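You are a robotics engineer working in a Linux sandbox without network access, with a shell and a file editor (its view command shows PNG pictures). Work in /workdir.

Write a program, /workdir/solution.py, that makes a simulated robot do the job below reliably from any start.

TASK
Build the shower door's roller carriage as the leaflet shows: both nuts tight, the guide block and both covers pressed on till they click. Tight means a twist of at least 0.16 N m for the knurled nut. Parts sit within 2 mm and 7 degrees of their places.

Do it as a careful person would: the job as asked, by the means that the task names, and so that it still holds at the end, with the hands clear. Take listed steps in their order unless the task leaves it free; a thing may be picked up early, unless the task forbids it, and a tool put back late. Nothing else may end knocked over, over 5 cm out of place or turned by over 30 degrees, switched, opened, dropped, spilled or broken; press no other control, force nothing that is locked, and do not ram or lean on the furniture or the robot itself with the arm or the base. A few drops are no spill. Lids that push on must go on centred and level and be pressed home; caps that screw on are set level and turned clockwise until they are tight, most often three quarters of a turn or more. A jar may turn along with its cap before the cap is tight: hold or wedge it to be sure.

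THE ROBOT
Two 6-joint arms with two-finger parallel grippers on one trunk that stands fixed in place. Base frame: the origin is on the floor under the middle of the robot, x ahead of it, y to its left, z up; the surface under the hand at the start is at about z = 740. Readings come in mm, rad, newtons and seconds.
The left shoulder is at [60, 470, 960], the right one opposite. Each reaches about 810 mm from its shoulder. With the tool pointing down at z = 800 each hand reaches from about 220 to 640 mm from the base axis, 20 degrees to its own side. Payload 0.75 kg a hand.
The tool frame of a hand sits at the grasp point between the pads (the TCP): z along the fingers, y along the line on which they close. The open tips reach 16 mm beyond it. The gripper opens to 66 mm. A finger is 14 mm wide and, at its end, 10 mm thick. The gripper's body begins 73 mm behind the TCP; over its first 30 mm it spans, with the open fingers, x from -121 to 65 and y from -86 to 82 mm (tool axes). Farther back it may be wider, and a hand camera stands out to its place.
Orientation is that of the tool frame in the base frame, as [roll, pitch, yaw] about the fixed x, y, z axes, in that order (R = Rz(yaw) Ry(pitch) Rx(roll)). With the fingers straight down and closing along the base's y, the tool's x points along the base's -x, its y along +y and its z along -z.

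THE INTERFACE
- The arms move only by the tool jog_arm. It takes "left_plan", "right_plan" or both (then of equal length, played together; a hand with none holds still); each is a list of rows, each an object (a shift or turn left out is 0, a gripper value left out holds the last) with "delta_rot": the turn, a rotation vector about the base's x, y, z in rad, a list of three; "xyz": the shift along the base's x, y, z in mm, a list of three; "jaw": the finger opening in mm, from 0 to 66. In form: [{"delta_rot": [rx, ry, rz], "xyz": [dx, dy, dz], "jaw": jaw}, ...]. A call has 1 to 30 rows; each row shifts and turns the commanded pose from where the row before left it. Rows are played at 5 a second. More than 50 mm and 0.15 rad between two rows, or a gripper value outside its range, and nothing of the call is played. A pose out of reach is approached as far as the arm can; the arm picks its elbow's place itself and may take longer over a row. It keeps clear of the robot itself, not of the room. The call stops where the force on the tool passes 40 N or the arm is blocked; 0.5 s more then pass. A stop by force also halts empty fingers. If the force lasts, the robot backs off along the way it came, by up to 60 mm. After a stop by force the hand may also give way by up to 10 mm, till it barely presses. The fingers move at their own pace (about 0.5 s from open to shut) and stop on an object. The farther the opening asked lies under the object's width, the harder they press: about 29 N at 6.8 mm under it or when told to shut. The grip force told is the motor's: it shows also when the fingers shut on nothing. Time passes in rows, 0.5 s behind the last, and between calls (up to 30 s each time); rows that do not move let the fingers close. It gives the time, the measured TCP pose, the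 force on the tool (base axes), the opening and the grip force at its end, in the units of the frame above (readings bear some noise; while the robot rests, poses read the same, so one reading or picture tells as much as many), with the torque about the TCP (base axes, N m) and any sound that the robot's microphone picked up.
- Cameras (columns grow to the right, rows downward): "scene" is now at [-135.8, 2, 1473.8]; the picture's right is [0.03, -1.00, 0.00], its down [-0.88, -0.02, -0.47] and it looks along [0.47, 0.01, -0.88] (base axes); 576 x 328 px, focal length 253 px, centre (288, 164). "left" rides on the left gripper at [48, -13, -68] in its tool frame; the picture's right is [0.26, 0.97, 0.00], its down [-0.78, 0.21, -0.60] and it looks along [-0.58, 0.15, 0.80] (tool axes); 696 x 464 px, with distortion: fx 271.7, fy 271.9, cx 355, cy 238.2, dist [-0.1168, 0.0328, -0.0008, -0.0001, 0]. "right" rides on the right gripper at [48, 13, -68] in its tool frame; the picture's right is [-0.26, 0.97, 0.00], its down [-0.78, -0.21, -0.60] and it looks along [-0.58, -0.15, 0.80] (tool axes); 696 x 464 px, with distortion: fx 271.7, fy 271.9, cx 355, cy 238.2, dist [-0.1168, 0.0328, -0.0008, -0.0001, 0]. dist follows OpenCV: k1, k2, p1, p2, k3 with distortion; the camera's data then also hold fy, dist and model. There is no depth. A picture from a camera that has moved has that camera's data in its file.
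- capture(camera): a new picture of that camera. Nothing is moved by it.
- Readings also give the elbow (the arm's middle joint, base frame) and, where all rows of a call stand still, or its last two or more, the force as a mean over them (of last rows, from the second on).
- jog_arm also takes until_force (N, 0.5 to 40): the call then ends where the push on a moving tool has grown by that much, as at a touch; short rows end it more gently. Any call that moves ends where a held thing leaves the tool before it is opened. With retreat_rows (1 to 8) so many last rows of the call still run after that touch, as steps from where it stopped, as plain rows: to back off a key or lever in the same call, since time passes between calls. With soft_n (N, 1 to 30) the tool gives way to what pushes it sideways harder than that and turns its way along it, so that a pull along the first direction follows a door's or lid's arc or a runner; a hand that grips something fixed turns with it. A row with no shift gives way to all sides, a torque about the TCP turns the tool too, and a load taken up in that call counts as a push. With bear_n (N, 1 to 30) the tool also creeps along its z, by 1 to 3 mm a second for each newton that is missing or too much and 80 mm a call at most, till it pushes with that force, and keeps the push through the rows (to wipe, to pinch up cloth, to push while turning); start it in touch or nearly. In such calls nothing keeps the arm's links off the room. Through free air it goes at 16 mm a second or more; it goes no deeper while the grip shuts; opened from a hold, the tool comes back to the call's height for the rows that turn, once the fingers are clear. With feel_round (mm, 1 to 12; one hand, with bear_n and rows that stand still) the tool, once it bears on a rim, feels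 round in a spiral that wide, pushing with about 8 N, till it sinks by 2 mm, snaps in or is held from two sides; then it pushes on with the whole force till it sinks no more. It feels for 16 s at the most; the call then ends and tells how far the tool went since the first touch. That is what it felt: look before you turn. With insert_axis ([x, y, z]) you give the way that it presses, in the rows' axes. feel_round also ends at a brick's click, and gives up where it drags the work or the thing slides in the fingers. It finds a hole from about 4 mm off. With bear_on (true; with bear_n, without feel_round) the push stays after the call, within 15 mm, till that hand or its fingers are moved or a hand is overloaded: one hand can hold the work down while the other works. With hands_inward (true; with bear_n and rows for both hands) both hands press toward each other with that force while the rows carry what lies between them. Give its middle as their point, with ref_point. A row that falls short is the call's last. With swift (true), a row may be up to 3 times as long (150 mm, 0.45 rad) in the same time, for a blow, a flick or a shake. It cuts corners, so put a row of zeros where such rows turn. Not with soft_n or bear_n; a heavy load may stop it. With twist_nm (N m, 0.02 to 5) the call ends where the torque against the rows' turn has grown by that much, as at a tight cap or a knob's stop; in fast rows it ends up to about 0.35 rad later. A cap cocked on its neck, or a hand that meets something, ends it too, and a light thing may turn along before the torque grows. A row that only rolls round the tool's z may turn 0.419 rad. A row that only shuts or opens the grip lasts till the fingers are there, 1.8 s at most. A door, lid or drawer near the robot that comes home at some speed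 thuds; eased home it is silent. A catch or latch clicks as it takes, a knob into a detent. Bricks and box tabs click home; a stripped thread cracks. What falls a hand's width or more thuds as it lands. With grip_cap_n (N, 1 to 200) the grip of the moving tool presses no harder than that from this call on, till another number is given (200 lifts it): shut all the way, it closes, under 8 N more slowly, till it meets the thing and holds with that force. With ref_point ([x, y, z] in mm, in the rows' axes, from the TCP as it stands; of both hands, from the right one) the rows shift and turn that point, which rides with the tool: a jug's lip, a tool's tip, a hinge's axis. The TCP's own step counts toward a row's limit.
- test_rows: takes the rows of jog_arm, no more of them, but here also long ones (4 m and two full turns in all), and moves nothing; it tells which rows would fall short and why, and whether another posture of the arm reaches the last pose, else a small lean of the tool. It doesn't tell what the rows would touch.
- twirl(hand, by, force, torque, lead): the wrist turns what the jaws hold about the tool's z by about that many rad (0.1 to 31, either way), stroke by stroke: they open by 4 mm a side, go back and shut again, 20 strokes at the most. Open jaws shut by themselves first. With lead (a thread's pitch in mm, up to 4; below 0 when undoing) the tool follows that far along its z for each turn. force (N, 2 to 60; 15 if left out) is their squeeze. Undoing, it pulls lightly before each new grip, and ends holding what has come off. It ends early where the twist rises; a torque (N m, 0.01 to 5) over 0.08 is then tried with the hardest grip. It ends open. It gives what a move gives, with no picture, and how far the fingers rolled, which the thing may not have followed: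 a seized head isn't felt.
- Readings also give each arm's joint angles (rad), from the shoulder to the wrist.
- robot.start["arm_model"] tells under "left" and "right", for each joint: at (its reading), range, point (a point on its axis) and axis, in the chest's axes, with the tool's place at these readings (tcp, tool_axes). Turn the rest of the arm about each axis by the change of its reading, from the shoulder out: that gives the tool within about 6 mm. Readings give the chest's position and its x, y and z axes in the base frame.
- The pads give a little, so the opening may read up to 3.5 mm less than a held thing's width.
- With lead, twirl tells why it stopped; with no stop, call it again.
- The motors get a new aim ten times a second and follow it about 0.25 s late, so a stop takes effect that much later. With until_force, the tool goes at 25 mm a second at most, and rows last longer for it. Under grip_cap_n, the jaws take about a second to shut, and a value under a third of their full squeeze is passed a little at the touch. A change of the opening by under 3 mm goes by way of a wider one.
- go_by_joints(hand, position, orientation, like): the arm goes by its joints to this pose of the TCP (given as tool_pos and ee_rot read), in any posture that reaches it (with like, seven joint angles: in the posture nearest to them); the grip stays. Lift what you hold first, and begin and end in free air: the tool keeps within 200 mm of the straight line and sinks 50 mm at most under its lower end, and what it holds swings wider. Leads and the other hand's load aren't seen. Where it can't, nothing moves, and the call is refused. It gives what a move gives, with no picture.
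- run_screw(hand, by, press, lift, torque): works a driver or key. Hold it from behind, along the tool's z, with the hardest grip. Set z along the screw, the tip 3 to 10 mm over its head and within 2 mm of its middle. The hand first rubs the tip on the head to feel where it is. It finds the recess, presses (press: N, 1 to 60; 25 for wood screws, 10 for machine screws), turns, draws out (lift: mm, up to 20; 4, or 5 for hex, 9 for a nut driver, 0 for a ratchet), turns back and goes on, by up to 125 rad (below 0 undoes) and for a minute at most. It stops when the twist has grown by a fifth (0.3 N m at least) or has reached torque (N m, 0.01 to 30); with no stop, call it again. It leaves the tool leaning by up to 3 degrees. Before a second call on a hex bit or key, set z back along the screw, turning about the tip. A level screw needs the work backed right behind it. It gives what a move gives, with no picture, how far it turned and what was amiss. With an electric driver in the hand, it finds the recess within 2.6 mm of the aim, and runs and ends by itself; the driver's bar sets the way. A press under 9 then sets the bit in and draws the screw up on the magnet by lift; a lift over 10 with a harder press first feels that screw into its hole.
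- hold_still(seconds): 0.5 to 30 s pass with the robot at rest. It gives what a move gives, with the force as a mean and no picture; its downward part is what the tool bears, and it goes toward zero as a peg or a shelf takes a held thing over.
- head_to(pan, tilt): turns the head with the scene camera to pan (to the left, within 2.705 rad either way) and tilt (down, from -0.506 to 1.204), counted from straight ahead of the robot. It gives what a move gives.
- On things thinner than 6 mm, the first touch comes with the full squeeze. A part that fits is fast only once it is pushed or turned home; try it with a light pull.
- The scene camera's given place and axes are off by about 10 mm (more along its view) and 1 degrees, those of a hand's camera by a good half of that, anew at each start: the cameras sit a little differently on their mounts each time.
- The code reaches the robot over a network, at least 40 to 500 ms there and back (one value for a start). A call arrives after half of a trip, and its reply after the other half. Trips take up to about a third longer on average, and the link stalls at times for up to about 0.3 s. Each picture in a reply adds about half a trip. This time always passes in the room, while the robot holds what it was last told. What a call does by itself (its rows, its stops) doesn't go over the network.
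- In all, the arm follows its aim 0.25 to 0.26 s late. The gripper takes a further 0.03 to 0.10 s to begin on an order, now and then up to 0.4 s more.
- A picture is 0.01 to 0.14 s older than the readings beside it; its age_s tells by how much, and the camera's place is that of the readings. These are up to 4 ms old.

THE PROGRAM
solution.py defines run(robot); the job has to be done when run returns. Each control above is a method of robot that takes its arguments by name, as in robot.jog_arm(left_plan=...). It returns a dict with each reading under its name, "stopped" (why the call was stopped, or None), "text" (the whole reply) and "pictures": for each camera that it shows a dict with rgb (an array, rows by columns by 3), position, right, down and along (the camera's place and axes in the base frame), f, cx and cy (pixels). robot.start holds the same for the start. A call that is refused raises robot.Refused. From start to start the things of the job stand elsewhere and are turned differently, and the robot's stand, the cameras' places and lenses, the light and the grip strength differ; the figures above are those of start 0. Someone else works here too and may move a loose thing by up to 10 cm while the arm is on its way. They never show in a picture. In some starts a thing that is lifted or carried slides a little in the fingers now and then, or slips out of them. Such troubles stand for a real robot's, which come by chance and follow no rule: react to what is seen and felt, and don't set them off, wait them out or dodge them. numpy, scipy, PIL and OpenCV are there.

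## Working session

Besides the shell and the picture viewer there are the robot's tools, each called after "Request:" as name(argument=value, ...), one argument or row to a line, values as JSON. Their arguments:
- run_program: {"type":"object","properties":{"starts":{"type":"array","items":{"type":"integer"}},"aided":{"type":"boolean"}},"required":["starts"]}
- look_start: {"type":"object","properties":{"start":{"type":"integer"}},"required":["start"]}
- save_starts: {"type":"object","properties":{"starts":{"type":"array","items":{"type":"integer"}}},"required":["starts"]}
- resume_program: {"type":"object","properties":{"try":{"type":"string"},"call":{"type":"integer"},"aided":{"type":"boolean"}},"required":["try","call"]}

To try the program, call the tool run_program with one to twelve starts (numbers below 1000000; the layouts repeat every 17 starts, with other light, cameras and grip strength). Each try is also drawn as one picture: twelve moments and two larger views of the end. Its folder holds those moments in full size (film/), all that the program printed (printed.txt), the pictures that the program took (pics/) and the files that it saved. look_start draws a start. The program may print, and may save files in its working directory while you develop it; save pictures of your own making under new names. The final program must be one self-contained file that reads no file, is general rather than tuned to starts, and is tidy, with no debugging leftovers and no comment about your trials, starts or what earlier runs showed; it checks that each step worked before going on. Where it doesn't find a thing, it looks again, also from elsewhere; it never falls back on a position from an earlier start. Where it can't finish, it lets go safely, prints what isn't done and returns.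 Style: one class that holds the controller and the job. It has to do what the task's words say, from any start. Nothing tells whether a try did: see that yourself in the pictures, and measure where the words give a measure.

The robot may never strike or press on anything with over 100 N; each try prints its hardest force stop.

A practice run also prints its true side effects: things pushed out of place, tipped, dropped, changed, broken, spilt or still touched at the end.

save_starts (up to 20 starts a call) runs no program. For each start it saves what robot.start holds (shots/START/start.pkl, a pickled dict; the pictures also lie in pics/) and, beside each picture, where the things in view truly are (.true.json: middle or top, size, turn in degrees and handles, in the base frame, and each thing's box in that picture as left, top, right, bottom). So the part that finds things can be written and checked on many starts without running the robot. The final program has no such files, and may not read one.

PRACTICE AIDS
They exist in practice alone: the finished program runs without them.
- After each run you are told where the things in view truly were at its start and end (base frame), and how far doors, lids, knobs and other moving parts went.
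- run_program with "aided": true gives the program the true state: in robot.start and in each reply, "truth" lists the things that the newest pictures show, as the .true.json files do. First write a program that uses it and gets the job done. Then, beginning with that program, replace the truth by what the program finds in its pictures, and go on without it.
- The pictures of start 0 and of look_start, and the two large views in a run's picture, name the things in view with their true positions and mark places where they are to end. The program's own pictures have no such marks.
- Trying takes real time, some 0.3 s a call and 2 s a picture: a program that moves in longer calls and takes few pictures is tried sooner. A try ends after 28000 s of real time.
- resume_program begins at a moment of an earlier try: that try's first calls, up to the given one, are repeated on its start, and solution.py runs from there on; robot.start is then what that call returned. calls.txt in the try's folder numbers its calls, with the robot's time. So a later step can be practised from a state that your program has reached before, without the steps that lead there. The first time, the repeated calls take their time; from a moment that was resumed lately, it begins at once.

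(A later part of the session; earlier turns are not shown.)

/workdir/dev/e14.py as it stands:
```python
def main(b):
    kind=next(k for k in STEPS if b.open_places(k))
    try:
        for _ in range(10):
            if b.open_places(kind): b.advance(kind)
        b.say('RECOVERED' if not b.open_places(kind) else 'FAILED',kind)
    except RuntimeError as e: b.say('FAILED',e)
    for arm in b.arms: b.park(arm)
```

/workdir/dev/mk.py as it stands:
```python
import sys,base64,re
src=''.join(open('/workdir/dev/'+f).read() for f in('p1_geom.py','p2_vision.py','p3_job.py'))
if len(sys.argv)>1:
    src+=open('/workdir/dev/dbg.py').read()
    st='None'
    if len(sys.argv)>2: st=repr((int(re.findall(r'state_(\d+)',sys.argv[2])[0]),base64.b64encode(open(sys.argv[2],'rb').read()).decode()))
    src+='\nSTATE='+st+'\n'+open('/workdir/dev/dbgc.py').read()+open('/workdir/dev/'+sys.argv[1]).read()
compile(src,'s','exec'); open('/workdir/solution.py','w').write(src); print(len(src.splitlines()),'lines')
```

```bash
cd /workdir/dev; cut -c1-200 ../runs/032_start1006/detail.txt | head -40; python3 mk.py e14.py ../runs/029_start1003/state_603.pkl
```

```text
[309] checkpoint ==== wheel t=804.5
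[316] IDENTIFY [489.77  32.66 740.  ] wheel m0.82 s192 | upturned wheel m0.60 s94 | block m0.27 s-29 | ring m0.23 s-36 [491.11  32.57 740.  ] 0 truth [('grooved wheel', [486.0, 34.0, 749.0], 0)]
[319] new parts [('wheel', array([366.52, -25.94]), 0.64), ('bearing', array([409.01, -16.22]), 0.4)]
[325] IDENTIFY [366.52 -25.94 740.  ] wheel m0.86 s207 | upturned wheel m0.66 s120 | block m0.29 s-23 | nut m0.25 s-34 [367.89 -25.92 740.  ] 0 truth [('grooved wheel', [362.0, -25.0, 749.0], 0)]
[325] plan wheel left [367.89 -25.92] yaw 0.79 lean 0.00 gap 15.1 -> (52.0, 0.0) yaw 0.26 gap 14.8
[328] spot wheel True m0.76 s1.00 [-1.29  0.18 -0.01] in tool [-1.81 -3.21 44.83]
[331] spot wheel True m0.70 s0.89 [ 0.25 -0.04 -0.03] in tool [ 3.31 -1.35 15.73]
[332] settle 1 [ 0.62  1.27 -2.07] -> [1.11 0.13 0.16]
[333] shut True [ 4.82  0.   20.69] tilt 0.6 w 55.3 g 30.4
[336] held wheel m0.44 [ 3.98 -0.05 20.47] [-0.84 -0.05 -0.22 -0.18 -0.42 -0.01] w 55.3
[336] plate ['m0.48 s0.76', 'm0.47 s0.76'] [ 0.83 -1.77 -1.21 -0.79 -1.45  0.67]
[338] held wheel m0.47 [ 3.93 -0.13 20.36] [-0.05 -0.08 -0.11  0.03 -0.2   0.01] w 55.3
[340]   peck off [-0.62  0.92 -6.58] Fz 3.7 true [-0.72  1.07] foot 27 tilt 1 plate [289.0, 36.0] 87.0
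[340] enter wheel True 2
[341]   press 2.0 at [-0.67  0.56 19.82] Fz 8.2 w 55.3 true [-0.72  0.07] foot 20 tilt 0 plate [289.0, 36.0] 87.0
[342]   press 2.0 at [-0.57  0.46 19.72] Fz 9.1 w 55.3 true [-0.72  0.07] foot 19 tilt 0 plate [289.0, 36.0] 87.0
[343]   wiggle off [ -0.44   0.4  -14.76]
[344]   press 4.0 at [-0.7   0.59 18.01] Fz 15.2 w 55.3 true [-0.72  0.07] foot 15 tilt 5 plate [289.0, 36.0] 87.0
[348] plate ['m0.52 s0.66', 'm0.51 s0.66'] [ 0.13 -0.04  0.12 -0.63 -0.64 -0.07]
[348] INSPECT wheel True -> True foot 18.0 there calls 1 true [-0.72  0.07] foot 15 tilt 5 plate [289.0, 36.0] 87.0
[348] checkpoint ==== wheel t=933.3
[348] plan wheel left [491.11  32.57] yaw 0.00 lean 0.12 gap 25.3 -> [443.  72.] yaw 0.00 gap 28.2
[350] spot wheel True m0.81 s1.00 [-1.03  0.11 -0.02] in tool [ 1.29 -0.82 53.79]
[353] spot wheel True m0.56 s0.94 [ 0.29 -0.09 -0.02] in tool [ 4.09 -0.35 20.26]
[354] settle 1 [ 0.47 -0.08  1.98] -> [ 0.18  0.83 -0.64]
[355] shut True [ 2.7  -0.   17.47] tilt 6.9 w 55.1 g 30.1
[363] checkpoint ==== wheel t=972.8
[369] IDENTIFY [444.66  70.17 740.  ] wheel m0.88 s215 | upturned wheel m0.67 s127 | cover m0.27 s-25 | ring m0.28 s-25 [445.56  69.19 740.  ] -46 truth [('grooved wheel', [440.0, 71.0, 749.0], 0)]
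[369] plan wheel left [445.56  69.19] yaw 0.00 lean 0.00 gap 34.1 -> (-52.0, 0.0) yaw -1.31 gap 14.8
[371] spot wheel True m0.81 s1.00 [-0.33  0.59 -0.  ] in tool [ 3.53  1.87 61.31]
[374] spot wheel True m0.71 s0.94 [-0.04  0.2  -0.03] in tool [ 2.65 -0.37 19.73]
[375] settle 1 [-0.    0.44  1.93] -> [-0.32  0.46 -1.01]
[376] shut True [ 3.24 -0.   16.94] tilt 0.3 w 55.1 g 30.3
[379] held wheel m0.65 [ 2.88 -0.11 17.  ] [-0.35 -0.11  0.06  0.01  0.18 -0.  ] w 55.1
[379] plate [None, None] None
[381] plate ['m0.60 s0.50', 'm0.59 s0.50'] [ 0.13  0.61 -0.7  -0.08 -0.3   0.48]
[388] checkpoint ==== wheel t=1057.7
[394] IDENTIFY [408.43  71.04 740.  ] wheel m0.89 s221 | upturned wheel m0.68 s128 | nut m0.25 s-33 | cover m0.23 s-33 [409.37  71.04 740.  ] -49 truth [('grooved wheel', [404.0, 72.0, 749.0], 0)]
[394] plan wheel left [409.37  71.04] yaw 0.00 lean 0.00 gap 17.7 -> (-52.0, 0.0) yaw -1.31 gap 14.8
[396] spot wheel True m0.81 s1.00 [-0.44 -0.32 -0.  ] in tool [ 5.76  0.65 62.5 ]
2135 lines
```

Request:
resume_program(
  try="029_start1003",
  call=603,
  aided=true,
)

```text
start 1003: the program ran to its end; ended at 2031 s after 259 calls; force stops 0; side effects: none; picture: runs/033_start1003/film.png
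truly, at the start (base frame, mm): carriage plate middle [364.0, -115.0, 768.0], turned 159.0 degrees; spacer ring middle [535.0, -78.0, 745.0], turned 0.0 degrees; ball bearing middle [339.0, 60.0, 747.0], turned 34.0 degrees; grooved wheel middle [456.0, 8.0, 749.0], turned 159.0 degrees; spacer ring middle [489.0, -223.0, 745.0], turned 118.0 degrees; ball bearing middle [504.0, -126.0, 747.0], turned -66.0 degrees; grooved wheel middle [379.0, -244.0, 749.0], turned 125.0 degrees; knurled nut middle [473.0, 81.0, 747.0], turned -146.0 degrees; axle cover middle [463.0, 230.0, 750.0], turned -49.0 degrees; knurled nut middle [449.0, -333.0, 747.0], turned -120.0 degrees; axle cover middle [476.0, 139.0, 750.0], turned 166.0 degrees; guide block middle [359.0, -394.0, 753.0], turned -46.0 degrees; dial panel middle [403.0, 922.0, 761.0], turned -105.0 degrees; clockwork motor middle [330.0, 1005.0, 762.0], turned -75.0 degrees; wind-up key middle [432.0, 1013.0, 747.0], turned -160.0 degrees
truly, at the end (base frame, mm): carriage plate middle [361.0, -117.0, 768.0], turned 161.0 degrees; spacer ring middle [410.0, -135.0, 755.0], turned 44.0 degrees; ball bearing middle [311.0, -102.0, 767.0], turned 10.0 degrees; grooved wheel middle [459.0, 11.0, 749.0], turned 162.0 degrees; ball bearing middle [398.0, -58.0, 747.0], turned 62.0 degrees; grooved wheel middle [347.0, -140.0, 759.0], turned 111.0 degrees; knurled nut middle [332.0, -226.0, 747.0], turned -90.0 degrees; axle cover middle [463.0, 230.0, 750.0], turned -49.0 degrees; knurled nut middle [312.0, -101.0, 781.0], turned -98.0 degrees; axle cover middle [476.0, 139.0, 750.0], turned 166.0 degrees; guide block middle [431.0, -21.0, 751.0], turned -69.0 degrees
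[861] FAILED nut
calls 862 cpu 198
```

```bash
cd /workdir/dev; cut -c1-200 ../runs/033_start1003/detail.txt | head -40
```

```text
[603] checkpoint ==== nut t=1309.7
[605] new parts [('wheel', array([456.05,   7.7 ]), 0.48), ('bearing', array([394.05, -59.65]), 0.49), ('block', array([426.37, -24.8 ]), 0.31)]
[605] stray nut [395.24 -67.46 740.  ]
[611] IDENTIFY [395.24 -67.46 740.  ] bearing m0.90 s202 | upturned nut m0.59 s68 | lying nut m0.47 s22 | nut m0.50 s22 [393.87 -60.29 740.  ] -0 truth [('ball bearing', [398.0, -58.0, 747.0], 180)]
[611] stray nut [434.43 -27.41 740.  ]
[618] IDENTIFY [434.43 -27.41 740.  ] block m0.56 s34 | lying nut m0.38 s-6 | 95-degree nut m0.36 s-11 | cover m0.32 s-15 [426.08 -24.26 740.  ] 44 truth [('guide block', [431.0, -21.0, 751.0], 90)]
[618] stray nut [455.47   9.44 740.  ]
[625] IDENTIFY [455.47   9.44 740.  ] wheel m0.85 s205 | block m0.33 s-14 | cover m0.30 s-19 | lying nut m0.34 s-20 [455.77   7.87 740.  ] 0 truth [('grooved wheel', [459.0, 11.0, 749.0], 0)]
[625] stray nut [436.25  14.48 740.  ]
[632] IDENTIFY [436.25  14.48 740.  ] wheel m0.84 s201 | cover m0.28 s-23 | block m0.26 s-27 | lying nut m0.31 s-28 [456.05   8.2  740.  ] -0 truth [('grooved wheel', [459.0, 11.0, 749.0], 0)]
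[632] stray nut [ 345.36 -141.27  740.  ]
[639] IDENTIFY [ 345.36 -141.27  740.  ] wheel m0.82 s134 | cover m0.38 s-4 | ring m0.32 s-17 | lying nut m0.34 s-19 [ 342.53 -142.08  750.  ] 0 truth [('grooved wheel', [347.0, -140.0, 759.0], 0)]
[639] stray nut [ 449.1  -145.43  740.  ]
[646] IDENTIFY [ 449.1  -145.43  740.  ] 155-degree nut m0.86 s164 | 25-degree nut m0.72 s70 | ring m0.54 s28 | nut m0.52 s26 [ 451.5  -139.12  740.45] 160 truth [('knurled nut', [456.0, -136.0, 752.0
[646] RIGHT 155-degree nut -> 155-degree nut right [ 451.5  -139.12  740.45] yaw -1.06 lean 0.00 gap 2.7 [ 484.34 -216.  ] yaw 1.57 lean 0.00 gap 38.8
[648] spot 155-degree nut True m0.78 s1.00 [0.42 0.43 0.  ] in tool [-0.99  0.13 59.95]
[650] settle 1 [-2.49 -0.35 -1.31] -> [-1.48 -0.26 -1.43]
[652] spot 155-degree nut True m0.80 s1.00 [-0.02 -0.08 -0.01] in tool [-0.31  1.53 19.76]
[653] settle 1 [-3.36 -0.25 -1.23] -> [-0.83  1.01 -0.86]
[654] shut True [ 2.58 -0.   20.23] tilt 0.3 w 27.0 g 27.0
[658] new parts [('ring', array([452.78, -17.7 ]), 0.12)]
At 1549 s: a nut has to be looked for.
[663] checkpoint ==== nut t=1548.6
[665] new parts [('nut', array([ 487.21, -217.52]), 0.45)]
[671] IDENTIFY [ 487.21 -217.52  740.  ] upturned nut m0.84 s157 | nut m0.68 s63 | ring m0.46 s11 | block m0.42 s4 [ 487.41 -216.75  740.  ] 0 truth [('knurled nut', [493.0, -214.0, 747.0], 180)]
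[671] RIGHT upturned nut -> lying nut right [ 487.41 -216.75  740.  ] yaw -1.05 lean -0.60 gap 16.7 [ 496.34 -252.  ] yaw 1.57 lean 0.84 gap 13.7
[673] spot upturned nut True m0.66 s1.00 [ 0.95  0.32 -0.  ] in tool [-0.69  4.4  60.86]
[673] new parts [('nut', array([ 488.37, -216.43]), 0.53)]
[676] spot upturned nut True m0.61 s1.00 [-0.3   0.1   0.01] in tool [ 1.16 -0.79 22.25]
[677] settle 1 [ 2.25 -0.34  1.08] -> [0.81 0.54 0.88]
[678] shut True [-0.97 -0.   20.73] tilt 33.8 w 26.6 g 31.1
[687] checkpoint ==== nut t=1608.5
[687] RIGHT lying nut -> nut right [ 497.86 -251.37  740.  ] yaw 1.57 lean -0.48 gap 6.7 [ 508.34 -288.  ] yaw 1.31 lean 0.84 gap 13.7
[689] spot lying nut False m0.31 s1.00 [-8.21 -6.75  0.  ] in tool [ 0.05 -0.67 72.47]
At 1614 s: a lying nut is not where it was.
[689] checkpoint ==== nut t=1613.5
[691] stray nut [ 481.88 -258.11  740.  ]
[697] IDENTIFY [ 481.88 -258.11  740.  ] lying nut m0.79 s115 | upturned nut m0.44 s13 | block m0.41 s2 | ring m0.40 s0 [ 481.8  -262.83  740.  ] 119 truth [('knurled nut', [488.0, -259.0, 754.0], 90)
[697] RIGHT lying nut -> nut right [ 481.8  -262.83  740.  ] yaw -1.53 lean 0.72 gap 9.5 [ 496.34 -276.  ] yaw -1.05 lean -0.66 gap 3.7
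[700] spot lying nut True m0.77 s1.00 [ 0.92 -1.3   0.01] in tool [ 4.74 -0.83 87.78]
```

```bash
cd /workdir/dev; python3 mk.py e13.py
```

```text
2152 lines
```

Request:
run_program(
  starts=[1010,1011,1012,1013,1014,1015,1016,1017],
  aided=true,
)

```text
start 1010: the program ran to its end; ended at 2149 s after 884 calls; force stops 0; side effects: none; picture: runs/034_start1010/film.png
truly, at the start (base frame, mm): carriage plate middle [458.0, 111.0, 768.0], turned 170.0 degrees; spacer ring middle [342.0, 200.0, 745.0], turned -174.0 degrees; ball bearing middle [439.0, 34.0, 747.0], turned 64.0 degrees; grooved wheel middle [419.0, 202.0, 749.0], turned -99.0 degrees; spacer ring middle [377.0, -237.0, 745.0], turned -41.0 degrees; ball bearing middle [380.0, -370.0, 747.0], turned 177.0 degrees; grooved wheel middle [261.0, -251.0, 749.0], turned 180.0 degrees; knurled nut middle [384.0, -320.0, 747.0], turned 113.0 degrees; axle cover middle [344.0, -84.0, 750.0], turned -178.0 degrees; knurled nut middle [535.0, -25.0, 747.0], turned -1.0 degrees; axle cover middle [271.0, 41.0, 750.0], turned 71.0 degrees; guide block middle [412.0, -175.0, 753.0], turned -94.0 degrees; leaflet middle [724.0, 19.0, 873.0], turned -91.0 degrees
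truly, at the end (base frame, mm): carriage plate middle [445.0, 127.0, 768.0], turned 171.0 degrees; grooved wheel middle [392.0, 134.0, 768.0], turned 79.0 degrees; grooved wheel middle [495.0, 118.0, 768.0], turned -112.0 degrees; axle cover middle [496.0, 117.0, 789.0], turned -117.0 degrees; axle cover middle [393.0, 134.0, 789.0], turned -16.0 degrees; guide block middle [447.0, 142.0, 763.0], turned -99.0 degrees
[53] survey t 107.6 plate [455.89 108.59] 170.2 votes 9.04 leaflet [628.  12.] -2 [('wheel', 417, 200, 1.5), ('ring', 340, 198, 1.4), ('bearing', 437,
[84] DROP block on plate at [-1.47 14.98 87.93]
[87] DROP lands [([-4.0, 14.0, 23.0], 0)]
[87] LOST block at [455.11  93.32 827.73] w 11.7
[164] DROP ring on plate at [-47.82  21.79  78.09]
[167] DROP lands [([-49.0, 20.0, 15.0], 0), ([50.0, -1.0, 15.0], 0)]
[167] LOST ring at [498.91  79.6  817.99] w 9.9
[211] DROP bearing on plate at [19.02 37.84 77.04]
[214] DROP lands [([18.0, 37.0, 12.0], 27), ([-7.0, 485.0, 7.0], 0)]
[214] LOST bearing at [430.16  75.74 818.54] w 18.4
[370] DROP wheel on plate at [-7.85 -0.71 77.91]
[373] DROP lands [([51.0, -2.0, 28.0], 0), ([2.0, 67.0, 9.0], 180)]
[373] LOST wheel at [461.63 109.78 814.91] w 45.0
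[638] DROP nut on plate at [-11.1   21.11  82.16]
[641] DROP lands [([-4.0, 21.0, 17.0], 0), ([51.0, 0.0, 41.0], 0)]
[641] LOST nut at [457.84  92.73 820.47] w 17.6
[851] DROP cover on plate at [-39.54  46.94  74.43]
[854] DROP lands [([-25.0, 85.0, 10.0], 0), ([50.0, -1.0, 49.0], 0)]
[854] LOST cover at [475.27  71.41 815.33] w 24.3
The carriage is built. The block and covers clicked; the nuts took 0.33 and 0.28 N m.
calls 884 cpu 386

start 1011: the program ran to its end; ended at 7064 s after 1916 calls; force stops 0; side effects: none; picture: runs/034_start1011/film.png
truly, at the start (base frame, mm): carriage plate middle [475.0, 91.0, 768.0], turned 177.0 degrees; spacer ring middle [592.0, 189.0, 745.0], turned 155.0 degrees; ball bearing middle [417.0, -68.0, 747.0], turned -8.0 degrees; grooved wheel middle [505.0, 192.0, 749.0], turned 109.0 degrees; spacer ring middle [420.0, -6.0, 745.0], turned 168.0 degrees; ball bearing middle [540.0, -273.0, 747.0], turned 120.0 degrees; grooved wheel middle [443.0, -186.0, 749.0], turned 110.0 degrees; knurled nut middle [481.0, -56.0, 747.0], turned 50.0 degrees; axle cover middle [646.0, 126.0, 750.0], turned 21.0 degrees; knurled nut middle [330.0, 8.0, 747.0], turned -66.0 degrees; axle cover middle [339.0, 199.0, 750.0], turned -95.0 degrees; guide block middle [570.0, -90.0, 753.0], turned -176.0 degrees
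truly, at the end (base frame, mm): carriage plate middle [441.0, 122.0, 768.0], turned -178.0 degrees; grooved wheel middle [390.0, 119.0, 768.0], turned 35.0 degrees; grooved wheel middle [493.0, 123.0, 768.0], turned -138.0 degrees; knurled nut middle [493.0, 123.0, 781.0], turned 70.0 degrees; axle cover middle [502.0, 123.0, 794.0], turned -50.0 degrees; axle cover middle [389.0, 119.0, 789.0], turned -113.0 degrees; guide block middle [441.0, 138.0, 763.0], turned 93.0 degrees
[53] survey t 98.8 plate [478.26  86.79] 176.6 votes 10.27 leaflet [740. 120.] 0 [('cover', 259, 407, 0.2), ('cover', 261, 268, 0.1), ('ring', 350, 18
[103] DROP block on plate at [21.04 27.17 75.25]
[106] DROP lands [([23.0, 22.0, 23.0], 0)]
[106] LOST block at [431.34  80.15 815.45] w 12.2
[199] DROP ring on plate at [-26.37  35.36  81.96]
[202] DROP lands [([-25.0, 110.0, 5.0], 0), ([55.0, -4.0, 15.0], 0)]
[202] LOST ring at [477.71  74.25 820.94] w 9.8
[326] DROP bearing on plate at [-20.85  41.87  82.4 ]
[329] DROP lands [([-19.0, 58.0, 7.0], 0), ([55.0, -4.0, 27.0], 0)]
[329] LOST bearing at [472.74  67.13 825.59] w 18.3
[413] DROP wheel on plate at [ 9.22 42.45 74.71]
[416] DROP lands [([3.0, 88.0, 9.0], 0), ([55.0, -3.0, 28.0], 0)]
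[416] LOST wheel at [442.1   67.78 814.91] w 46.2
[479] DROP nut on plate at [82.81 44.2  72.45]
[482] DROP lands [([92.0, 42.0, 7.0], 0), ([-23.0, 168.0, 7.0], 0)]
[482] LOST nut at [369.19  63.09 812.45] w 16.5
[800] DROP cover on plate at [-58.79   3.5   83.67]
[803] DROP lands [([-57.0, -3.0, 54.0], 28), ([56.0, -3.0, 49.0], 0)]
[803] LOST cover at [502.07 117.42 818.76] w 25.0
[993] STOPPED stopped in row 6 (right hand): the arm was blocked (hand on something outside); the commanded pose is now the measured one
[995] STOPPED stopped in row 8 (right hand): the arm was blocked (hand on something outside); the commanded pose is now the measured one
Stopped: a cover could not be fitted. Not fitted: 1 x cover.
calls 1916 cpu 3256

start 1012: the program ran to its end; ended at 3410 s after 1134 calls; force stops 0; side effects: dc cover1 on the floor; picture: runs/034_start1012/film.png
truly, at the start (base frame, mm): carriage plate middle [365.0, -19.0, 768.0], turned 10.0 degrees; spacer ring middle [566.0, 291.0, 745.0], turned 158.0 degrees; ball bearing middle [350.0, 184.0, 747.0], turned 145.0 degrees; grooved wheel middle [299.0, 102.0, 749.0], turned -64.0 degrees; spacer ring middle [557.0, 182.0, 745.0], turned 49.0 degrees; ball bearing middle [339.0, -263.0, 747.0], turned -93.0 degrees; grooved wheel middle [358.0, -135.0, 749.0], turned 159.0 degrees; knurled nut middle [554.0, -160.0, 747.0], turned -26.0 degrees; axle cover middle [495.0, 172.0, 750.0], turned 20.0 degrees; knurled nut middle [645.0, 195.0, 747.0], turned 102.0 degrees; axle cover middle [498.0, 8.0, 750.0], turned -164.0 degrees; guide block middle [506.0, -158.0, 753.0], turned -172.0 degrees
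truly, at the end (base frame, mm): carriage plate middle [362.0, -12.0, 768.0], turned 1.0 degrees; grooved wheel middle [311.0, -12.0, 768.0], turned 51.0 degrees; grooved wheel middle [414.0, -10.0, 768.0], turned 32.0 degrees; knurled nut middle [414.0, -11.0, 781.0], turned -136.0 degrees; axle cover middle [310.0, -12.0, 789.0], turned -6.0 degrees; guide block middle [363.0, -28.0, 763.0], turned -90.0 degrees
[53] survey t 103.9 plate [364.27 -23.1 ] 9.4 votes 9.04 leaflet [656. -56.] -2 [('wheel', 299, 97, 1.3), ('ring', 569, 284, 1.5), ('cover', 497, 166,
[63] DROP block on plate at [ 14.85 -11.77  84.67]
[66] DROP lands [([48.0, -42.0, 13.0], 0)]
[66] LOST block at [380.7  -31.83 825.01] w 12.7
[146] DROP ring on plate at [31.95 24.68 81.77]
[149] DROP lands [([33.0, 29.0, 15.0], 0), ([-50.0, 4.0, 15.0], 0)]
[149] LOST ring at [391.7    6.86 821.16] w 9.7
[191] DROP bearing on plate at [23.43 11.   64.05]
[194] DROP lands [([26.0, 15.0, 17.0], 0), ([19.0, 208.0, 7.0], 0)]
[194] LOST bearing at [383.88 -10.51 806.24] w 18.6
[269] DROP wheel on plate at [  8.35 -11.84  77.23]
[272] DROP lands [([-1.0, -4.0, 35.0], 41), ([-42.0, 131.0, 9.0], 0)]
[272] LOST wheel at [372.53 -30.69 817.24] w 45.9
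[462] STOPPED stopped in row 13 (right hand): the held thing left the tool; the commanded pose is now the measured one
[463] LOST nut at [479.03 -75.7  813.4 ] w 16.9
[641] DROP nut on plate at [11.61 32.21 79.38]
[644] DROP lands [([53.0, 5.0, 41.0], 0), ([118.0, 108.0, 7.0], 180)]
[644] LOST nut at [371.51   8.5  820.87] w 16.8
[872] DROP cover on plate at [ 73.45 -23.68  84.07]
[875] DROP lands [([-52.0, 4.0, 49.0], 0), ([58.0, -637.0, -673.0], 144)]
[875] LOST cover at [435.17 -39.56 825.08] w 25.0
Stopped: a cover was not found. Not fitted: 1 x cover.
calls 1134 cpu 1180

start 1013: the program ran to its end; ended at 2176 s after 841 calls; force stops 0; side effects: none; picture: runs/034_start1013/film.png
truly, at the start (base frame, mm): carriage plate middle [256.0, 27.0, 768.0], turned -93.0 degrees; ball bearing middle [375.0, 271.0, 747.0], turned 97.0 degrees; grooved wheel middle [467.0, 292.0, 749.0], turned 96.0 degrees; spacer ring middle [380.0, -74.0, 745.0], turned 86.0 degrees; ball bearing middle [404.0, -128.0, 747.0], turned -154.0 degrees; grooved wheel middle [379.0, 130.0, 749.0], turned 27.0 degrees; knurled nut middle [467.0, -76.0, 747.0], turned 38.0 degrees; axle cover middle [449.0, -11.0, 750.0], turned 7.0 degrees; knurled nut middle [390.0, 17.0, 747.0], turned -147.0 degrees; axle cover middle [463.0, -212.0, 750.0], turned 82.0 degrees; guide block middle [277.0, -128.0, 753.0], turned -62.0 degrees
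truly, at the end (base frame, mm): carriage plate middle [272.0, 28.0, 768.0], turned -95.0 degrees; grooved wheel middle [268.0, -23.0, 768.0], turned 35.0 degrees; grooved wheel middle [278.0, 80.0, 768.0], turned 97.0 degrees; knurled nut middle [278.0, 80.0, 781.0], turned 72.0 degrees; axle cover middle [278.0, 80.0, 789.0], turned 162.0 degrees; axle cover middle [269.0, -24.0, 789.0], turned -101.0 degrees; guide block middle [257.0, 29.0, 763.0], turned -5.0 degrees
[53] survey t 117.3 plate [258.86  26.98] -93.2 votes 10.17 leaflet [584. -40.] 12 [('wheel', 469, 290, 0.8), ('bearing', 378, 270, 1.3), ('wheel', 38
[63] DROP block on plate at [ 8.93  5.94 71.28]
[66] DROP lands [([-37.0, 81.0, 11.0], 90)]
[66] LOST block at [264.32  18.03 811.05] w 12.4
[179] DROP ring on plate at [-45.85  19.54  79.68]
[182] DROP lands [([-72.0, 37.0, 10.0], 33), ([51.0, -2.0, 15.0], 0)]
[182] LOST ring at [280.55  72.47 820.07] w 9.5
[250] DROP bearing on plate at [-16.57  46.06  78.32]
[253] DROP lands [([-26.0, 48.0, 7.0], 0), ([148.0, 153.0, 7.0], 0)]
[253] LOST bearing at [305.69  41.13 818.41] w 18.7
[345] DROP wheel on plate at [50.87 44.33 77.88]
[348] DROP lands [([55.0, 58.0, 9.0], 0), ([-53.0, -3.0, 28.0], 0)]
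[348] LOST wheel at [299.91 -26.42 816.78] w 45.2
[514] DROP nut on plate at [-28.27   8.73  80.49]
[517] DROP lands [([21.0, 34.0, 14.0], 146), ([52.0, -2.0, 41.0], 0)]
[517] LOST nut at [267.67  59.1  821.9 ] w 17.3
[731] DROP cover on plate at [67.8  25.87 83.53]
[734] DROP lands [([124.0, 162.0, 10.0], 0), ([20.0, 196.0, 10.0], 0)]
[734] LOST cover at [275.31 -42.37 824.03] w 25.3
The carriage is built. The block and covers clicked; the nuts took 0.46 and 0.36 N m.
calls 841 cpu 332

start 1014: the program ran to its end; ended at 2720 s after 1043 calls; force stops 0; side effects: dc cover0 on the floor; picture: runs/034_start1014/film.png
truly, at the start (base frame, mm): carriage plate middle [389.0, -6.0, 768.0], turned -91.0 degrees; spacer ring middle [476.0, -70.0, 745.0], turned 96.0 degrees; ball bearing middle [545.0, 81.0, 747.0], turned -31.0 degrees; grooved wheel middle [515.0, 209.0, 749.0], turned -93.0 degrees; spacer ring middle [392.0, 139.0, 745.0], turned -94.0 degrees; ball bearing middle [321.0, 111.0, 747.0], turned 176.0 degrees; grooved wheel middle [439.0, -178.0, 749.0], turned -23.0 degrees; knurled nut middle [469.0, 151.0, 747.0], turned -2.0 degrees; axle cover middle [352.0, 213.0, 750.0], turned 23.0 degrees; knurled nut middle [583.0, -86.0, 747.0], turned 156.0 degrees; axle cover middle [316.0, -71.0, 750.0], turned 35.0 degrees; guide block middle [490.0, 22.0, 753.0], turned -166.0 degrees
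truly, at the end (base frame, mm): carriage plate middle [381.0, -2.0, 768.0], turned -90.0 degrees; grooved wheel middle [382.0, 50.0, 768.0], turned 176.0 degrees; grooved wheel middle [381.0, -55.0, 768.0], turned -13.0 degrees; knurled nut middle [382.0, 50.0, 781.0], turned -107.0 degrees; knurled nut middle [381.0, -54.0, 781.0], turned 80.0 degrees; axle cover middle [316.0, -71.0, 750.0], turned 35.0 degrees; guide block middle [365.0, -2.0, 763.0], turned -1.0 degrees
[53] survey t 97.4 plate [387.98  -2.74] -90.7 votes 9.42 leaflet [644. -80.] 2 [('bearing', 318, 113, 1.7), ('cover', 349, 215, 0.7), ('nut', 466, 15
[66] DROP block on plate at [-94.64  47.38  78.31]
[69] DROP lands [([-133.0, 176.0, 11.0], 90)]
[69] LOST block at [436.5   90.8  818.71] w 12.0
[160] DROP ring on plate at [39.39 22.96 83.08]
[163] DROP lands [([-49.0, 2.0, 15.0], 0)]
[163] LOST ring at [411.34 -41.31 822.9 ] w 9.4
[267] STOPPED stopped in row 7 (right hand): the held thing left the tool; the commanded pose is now the measured one
[268] LOST bearing at [ 327.3  -147.61  772.81] w 19.1
[289] DROP bearing on plate at [ 77.79 -20.38  81.03]
[292] DROP lands [([81.0, -20.0, 17.0], 0), ([-49.0, 2.0, 27.0], 0)]
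[292] LOST bearing at [366.79 -78.11 822.33] w 19.2
[336] DROP wheel on plate at [88.32 36.58 80.28]
[339] DROP lands [([95.0, 44.0, 15.0], 13), ([-209.0, 129.0, 9.0], 0)]
[339] LOST wheel at [423.54 -88.06 821.79] w 45.8
[446] DROP nut on plate at [-99.68  53.45  80.66]
[449] DROP lands [([-150.0, 88.0, 7.0], 180), ([85.0, 197.0, 7.0], 0)]
[449] LOST nut at [440.33  98.82 819.56] w 17.7
[777] DROP cover on plate at [-82.82  21.58  78.68]
[780] DROP lands [([-155.0, -134.0, -719.0], 132), ([72.0, -65.0, 10.0], 0)]
[780] LOST cover at [402.53  84.15 819.18] w 24.8
Stopped: a cover was not found. Not fitted: 2 x cover.
calls 1043 cpu 841

start 1015: the program ran to its end; ended at 993 s after 270 calls; force stops 0; side effects: dc stop on the floor; picture: runs/034_start1015/film.png
truly, at the start (base frame, mm): carriage plate middle [285.0, -6.0, 768.0], turned 122.0 degrees; spacer ring middle [441.0, 10.0, 745.0], turned 170.0 degrees; ball bearing middle [518.0, 266.0, 747.0], turned 43.0 degrees; grooved wheel middle [531.0, 1.0, 749.0], turned 52.0 degrees; spacer ring middle [340.0, -289.0, 745.0], turned -83.0 degrees; ball bearing middle [429.0, 83.0, 747.0], turned 99.0 degrees; grooved wheel middle [326.0, -227.0, 749.0], turned 111.0 degrees; knurled nut middle [401.0, -41.0, 747.0], turned 16.0 degrees; axle cover middle [366.0, 136.0, 750.0], turned 19.0 degrees; knurled nut middle [316.0, 275.0, 747.0], turned -179.0 degrees; axle cover middle [435.0, -112.0, 750.0], turned 22.0 degrees; guide block middle [421.0, -321.0, 753.0], turned -128.0 degrees
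truly, at the end (base frame, mm): carriage plate middle [285.0, -6.0, 768.0], turned 122.0 degrees; spacer ring middle [441.0, 10.0, 745.0], turned 170.0 degrees; ball bearing middle [518.0, 266.0, 747.0], turned 43.0 degrees; grooved wheel middle [531.0, 1.0, 749.0], turned 52.0 degrees; spacer ring middle [340.0, -289.0, 745.0], turned -83.0 degrees; ball bearing middle [429.0, 83.0, 747.0], turned 99.0 degrees; grooved wheel middle [326.0, -227.0, 749.0], turned 111.0 degrees; knurled nut middle [401.0, -41.0, 747.0], turned 16.0 degrees; axle cover middle [366.0, 136.0, 750.0], turned 19.0 degrees; knurled nut middle [316.0, 275.0, 747.0], turned -179.0 degrees; axle cover middle [435.0, -112.0, 750.0], turned 22.0 degrees
[53] survey t 99.1 plate [290.22  -5.03] 121.9 votes 9.01 leaflet [632. -32.] -10 [('nut', 321, 275, 1.3), ('bearing', 524, 265, 1.4), ('cover', 372, 
[64] DROP block on plate at [-43.84  15.69  76.74]
[67] DROP lands [([-223.0, 644.0, -729.0], 90)]
[67] LOST block at [300.63 -49.99 818.45] w 12.5
Stopped: a block was not found. Not fitted: 1 x block, 2 x ring, 2 x bearing, 2 x wheel, 2 x nut, 2 x cover.
calls 270 cpu 463

start 1016: the program ran to its end; ended at 1518 s after 464 calls; force stops 0; side effects: none; picture: runs/034_start1016/film.png
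truly, at the start (base frame, mm): carriage plate middle [414.0, 7.0, 768.0], turned -167.0 degrees; spacer ring middle [456.0, -87.0, 745.0], turned -58.0 degrees; ball bearing middle [423.0, 99.0, 747.0], turned 33.0 degrees; grooved wheel middle [548.0, 251.0, 749.0], turned 88.0 degrees; spacer ring middle [451.0, -226.0, 745.0], turned 95.0 degrees; ball bearing middle [523.0, 145.0, 747.0], turned 88.0 degrees; grooved wheel middle [613.0, -268.0, 749.0], turned -135.0 degrees; knurled nut middle [433.0, -280.0, 747.0], turned -123.0 degrees; axle cover middle [515.0, -103.0, 750.0], turned -84.0 degrees; knurled nut middle [497.0, -200.0, 747.0], turned 124.0 degrees; axle cover middle [351.0, -155.0, 750.0], turned 88.0 degrees; guide block middle [533.0, -370.0, 753.0], turned -87.0 degrees
truly, at the end (base frame, mm): carriage plate middle [377.0, 20.0, 768.0], turned -163.0 degrees; spacer ring middle [456.0, -87.0, 745.0], turned -58.0 degrees; ball bearing middle [423.0, 99.0, 747.0], turned 33.0 degrees; grooved wheel middle [548.0, 251.0, 749.0], turned 88.0 degrees; spacer ring middle [451.0, -226.0, 745.0], turned 95.0 degrees; ball bearing middle [523.0, 145.0, 747.0], turned 88.0 degrees; grooved wheel middle [613.0, -268.0, 749.0], turned -135.0 degrees; knurled nut middle [433.0, -280.0, 747.0], turned -123.0 degrees; axle cover middle [515.0, -103.0, 750.0], turned -84.0 degrees; knurled nut middle [497.0, -200.0, 747.0], turned 124.0 degrees; axle cover middle [351.0, -155.0, 750.0], turned 88.0 degrees; guide block middle [-6.0, 174.0, 57.0], turned 29.0 degrees
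[53] survey t 105.5 plate [417.1    7.53] -166.8 votes 10.23 leaflet [ 728. -156.] -2 [('cover', 259, 292, 0.1), ('bearing', 425, 100, 1.1), ('wheel',
[99] DROP block on plate at [ -2.15 -35.47  76.13]
[102] DROP lands [([326.0, -259.0, -683.0], 90)]
[102] LOST block at [373.05  54.59 816.73] w 11.8
Stopped: a block could not be fitted. Not fitted: 1 x block, 2 x ring, 2 x bearing, 2 x wheel, 2 x nut, 2 x cover.
calls 464 cpu 687

start 1017: the program ran to its end; ended at 2454 s after 1013 calls; force stops 0; side effects: none; picture: runs/034_start1017/film.png
truly, at the start (base frame, mm): carriage plate middle [305.0, -88.0, 768.0], turned -171.0 degrees; spacer ring middle [238.0, 170.0, 745.0], turned -117.0 degrees; ball bearing middle [340.0, 212.0, 747.0], turned -77.0 degrees; grooved wheel middle [467.0, -81.0, 749.0], turned -107.0 degrees; spacer ring middle [270.0, 22.0, 745.0], turned -30.0 degrees; ball bearing middle [399.0, 145.0, 747.0], turned -99.0 degrees; grooved wheel middle [444.0, -338.0, 749.0], turned 158.0 degrees; knurled nut middle [351.0, -213.0, 747.0], turned 84.0 degrees; axle cover middle [327.0, 116.0, 750.0], turned -92.0 degrees; knurled nut middle [403.0, 241.0, 747.0], turned 145.0 degrees; axle cover middle [503.0, 69.0, 750.0], turned 56.0 degrees; guide block middle [471.0, -146.0, 753.0], turned -65.0 degrees; leaflet middle [667.0, -53.0, 873.0], turned -89.0 degrees
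truly, at the end (base frame, mm): carriage plate middle [298.0, -99.0, 768.0], turned -179.0 degrees; grooved wheel middle [350.0, -98.0, 768.0], turned 164.0 degrees; grooved wheel middle [246.0, -100.0, 768.0], turned -169.0 degrees; knurled nut middle [246.0, -101.0, 781.0], turned 84.0 degrees; axle cover middle [350.0, -99.0, 789.0], turned -96.0 degrees; guide block middle [298.0, -83.0, 763.0], turned -89.0 degrees
[53] survey t 95.9 plate [302.63 -87.56] -171.1 votes 8.82 leaflet [576. -56.] 0 [('ring', 232, 171, 1.1), ('cover', 322, 117, 1.1), ('bearing', 335, 
[64] DROP block on plate at [-63.97  35.21  85.12]
[67] DROP lands [([-66.0, 120.0, 13.0], 180)]
[67] LOST block at [ 371.   -112.53  825.2 ] w 12.0
[146] DROP ring on plate at [-56.78 -24.19  77.85]
[149] DROP lands [([-57.0, -24.0, 15.0], 0), ([28.0, -265.0, 5.0], 0)]
[149] LOST ring at [356.71 -56.8  819.45] w 9.3
[300] DROP bearing on plate at [ 21.86 -23.48  85.97]
[303] DROP lands [([-54.0, 2.0, 27.0], 0), ([-28.0, -214.0, 15.0], 90)]
[303] LOST bearing at [278.59 -69.77 826.08] w 18.9
[437] DROP wheel on plate at [-6.22 44.54 78.62]
[440] DROP lands [([-8.0, 51.0, 15.0], 12), ([-55.0, 3.0, 28.0], 0)]
[440] LOST wheel at [ 314.59 -132.25  818.83] w 45.0
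[638] DROP nut on plate at [-69.83 -18.75  76.74]
[641] DROP lands [([-99.0, -60.0, 7.0], 180), ([49.0, 1.0, 41.0], 0)]
[641] LOST nut at [368.02 -61.89 816.85] w 16.9
[676] STOPPED stopped in row 8 (left hand): the held thing left the tool; the commanded pose is now the measured one
[677] LOST lying nut at [387.17 115.45 768.14] w 16.8
[891] DROP cover on plate at [ 19.67 -21.9   87.15]
[894] DROP lands [([-55.0, 1.0, 49.0], 0), ([103.0, -88.0, 18.0], 90)]
[894] LOST cover at [274.58 -77.76 827.05] w 24.9
Stopped: a cover was not found. Not fitted: 1 x cover.
calls 1013 cpu 740
```

```bash
cd /workdir; ls; ls dev; cd dev; python3 mk.py; python3 lint.py; wc -l ../solution.py
```

```text
dev
pics
runs
shots
solution.py
start0
ba.pkl
ba.py
bak
bak2
bak3
base.py
dbg.py
dbgc.py
e1.py
e10.py
e11.py
e12.py
e13.py
e14.py
e2.py
e3.py
e4.py
e5.py
e6.py
e7.py
e8.py
e9.py
ed.py
errs.py
finger.pkl
fitfinger.py
fitfinger2.py
fitplate.py
full.py
kfit.py
kin.py
lay.py
layouts.pkl
lint.py
mk.py
mksv.py
mkviews.py
off.py
p1_geom.py
p1_old.txt
p2_vision.py
p3_job.py
p3_old.txt
plansim.py
pnp.pkl
pnp.py
post.py
replay.py
slides.py
t1.py
t10.py
t11.py
t12.py
t13.py
t14.py
t15.py
t16.py
t17.py
t18.py
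t19.py
t2.py
t20.py
t21.py
t22.py
t23.py
t24.py
t25.py
t26.py
t27.py
t28.py
t29.py
t3.py
t30.py
t31.py
t4.py
t5.py
t6.py
t7.py
t8.py
t9.py
tr.py
tw.py
vis.py
1978 lines
lines 1978 long []
unused ['__init__']
unused in tool {'self'}
unused in joints {'self'}
unused in within_reach {'self'}
unused in outward {'self'}
unused in load {'self'}
unused in commanded {'self'}
unused in measure_mount {'self'}
unused in holds {'self'}
unused in carrying {'self'}
unused in turn_over {'self'}
attrs never read set() {None}
1978 ../solution.py
```

```bash
cd /workdir; cp solution.py dev/bak3/final_v2.py; ls runs | tail -20; for s in 1017 1016; do echo == $s; wc -l runs/034_start$s/detail.txt; cat runs/034_start$s/printed.txt | tail -30; done
```

```text
029_start1001
029_start1002
029_start1003
029_start1004
029_start1005
029_start1006
029_start1007
029_start1008
030_start1008
031_start1007
032_start1006
033_start1003
034_start1010
034_start1011
034_start1012
034_start1013
034_start1014
034_start1015
034_start1016
034_start1017
== 1017
445 runs/034_start1017/detail.txt
[53] survey t 95.9 plate [302.63 -87.56] -171.1 votes 8.82 leaflet [576. -56.] 0 [('ring', 232, 171, 1.1), ('cover', 322, 117, 1.1), ('bearing', 335, 
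[64] DROP block on plate at [-63.97  35.21  85.12]
[67] DROP lands [([-66.0, 120.0, 13.0], 180)]
[67] LOST block at [ 371.   -112.53  825.2 ] w 12.0
[146] DROP ring on plate at [-56.78 -24.19  77.85]
[149] DROP lands [([-57.0, -24.0, 15.0], 0), ([28.0, -265.0, 5.0], 0)]
[149] LOST ring at [356.71 -56.8  819.45] w 9.3
[300] DROP bearing on plate at [ 21.86 -23.48  85.97]
[303] DROP lands [([-54.0, 2.0, 27.0], 0), ([-28.0, -214.0, 15.0], 90)]
[303] LOST bearing at [278.59 -69.77 826.08] w 18.9
[437] DROP wheel on plate at [-6.22 44.54 78.62]
[440] DROP lands [([-8.0, 51.0, 15.0], 12), ([-55.0, 3.0, 28.0], 0)]
[440] LOST wheel at [ 314.59 -132.25  818.83] w 45.0
[638] DROP nut on plate at [-69.83 -18.75  76.74]
[641] DROP lands [([-99.0, -60.0, 7.0], 180), ([49.0, 1.0, 41.0], 0)]
[641] LOST nut at [368.02 -61.89 816.85] w 16.9
[676] STOPPED stopped in row 8 (left hand): the held thing left the tool; the commanded pose is now the measured one
[677] LOST lying nut at [387.17 115.45 768.14] w 16.8
[891] DROP cover on plate at [ 19.67 -21.9   87.15]
[894] DROP lands [([-55.0, 1.0, 49.0], 0), ([103.0, -88.0, 18.0], 90)]
[894] LOST cover at [274.58 -77.76 827.05] w 24.9
Stopped: a cover was not found. Not fitted: 1 x cover.
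calls 1013 cpu 740
== 1016
215 runs/034_start1016/detail.txt
[53] survey t 105.5 plate [417.1    7.53] -166.8 votes 10.23 leaflet [ 728. -156.] -2 [('cover', 259, 292, 0.1), ('bearing', 425, 100, 1.1), ('wheel',
[99] DROP block on plate at [ -2.15 -35.47  76.13]
[102] DROP lands [([326.0, -259.0, -683.0], 90)]
[102] LOST block at [373.05  54.59 816.73] w 11.8
Stopped: a block could not be fitted. Not fitted: 1 x block, 2 x ring, 2 x bearing, 2 x wheel, 2 x nut, 2 x cover.
calls 464 cpu 687
```

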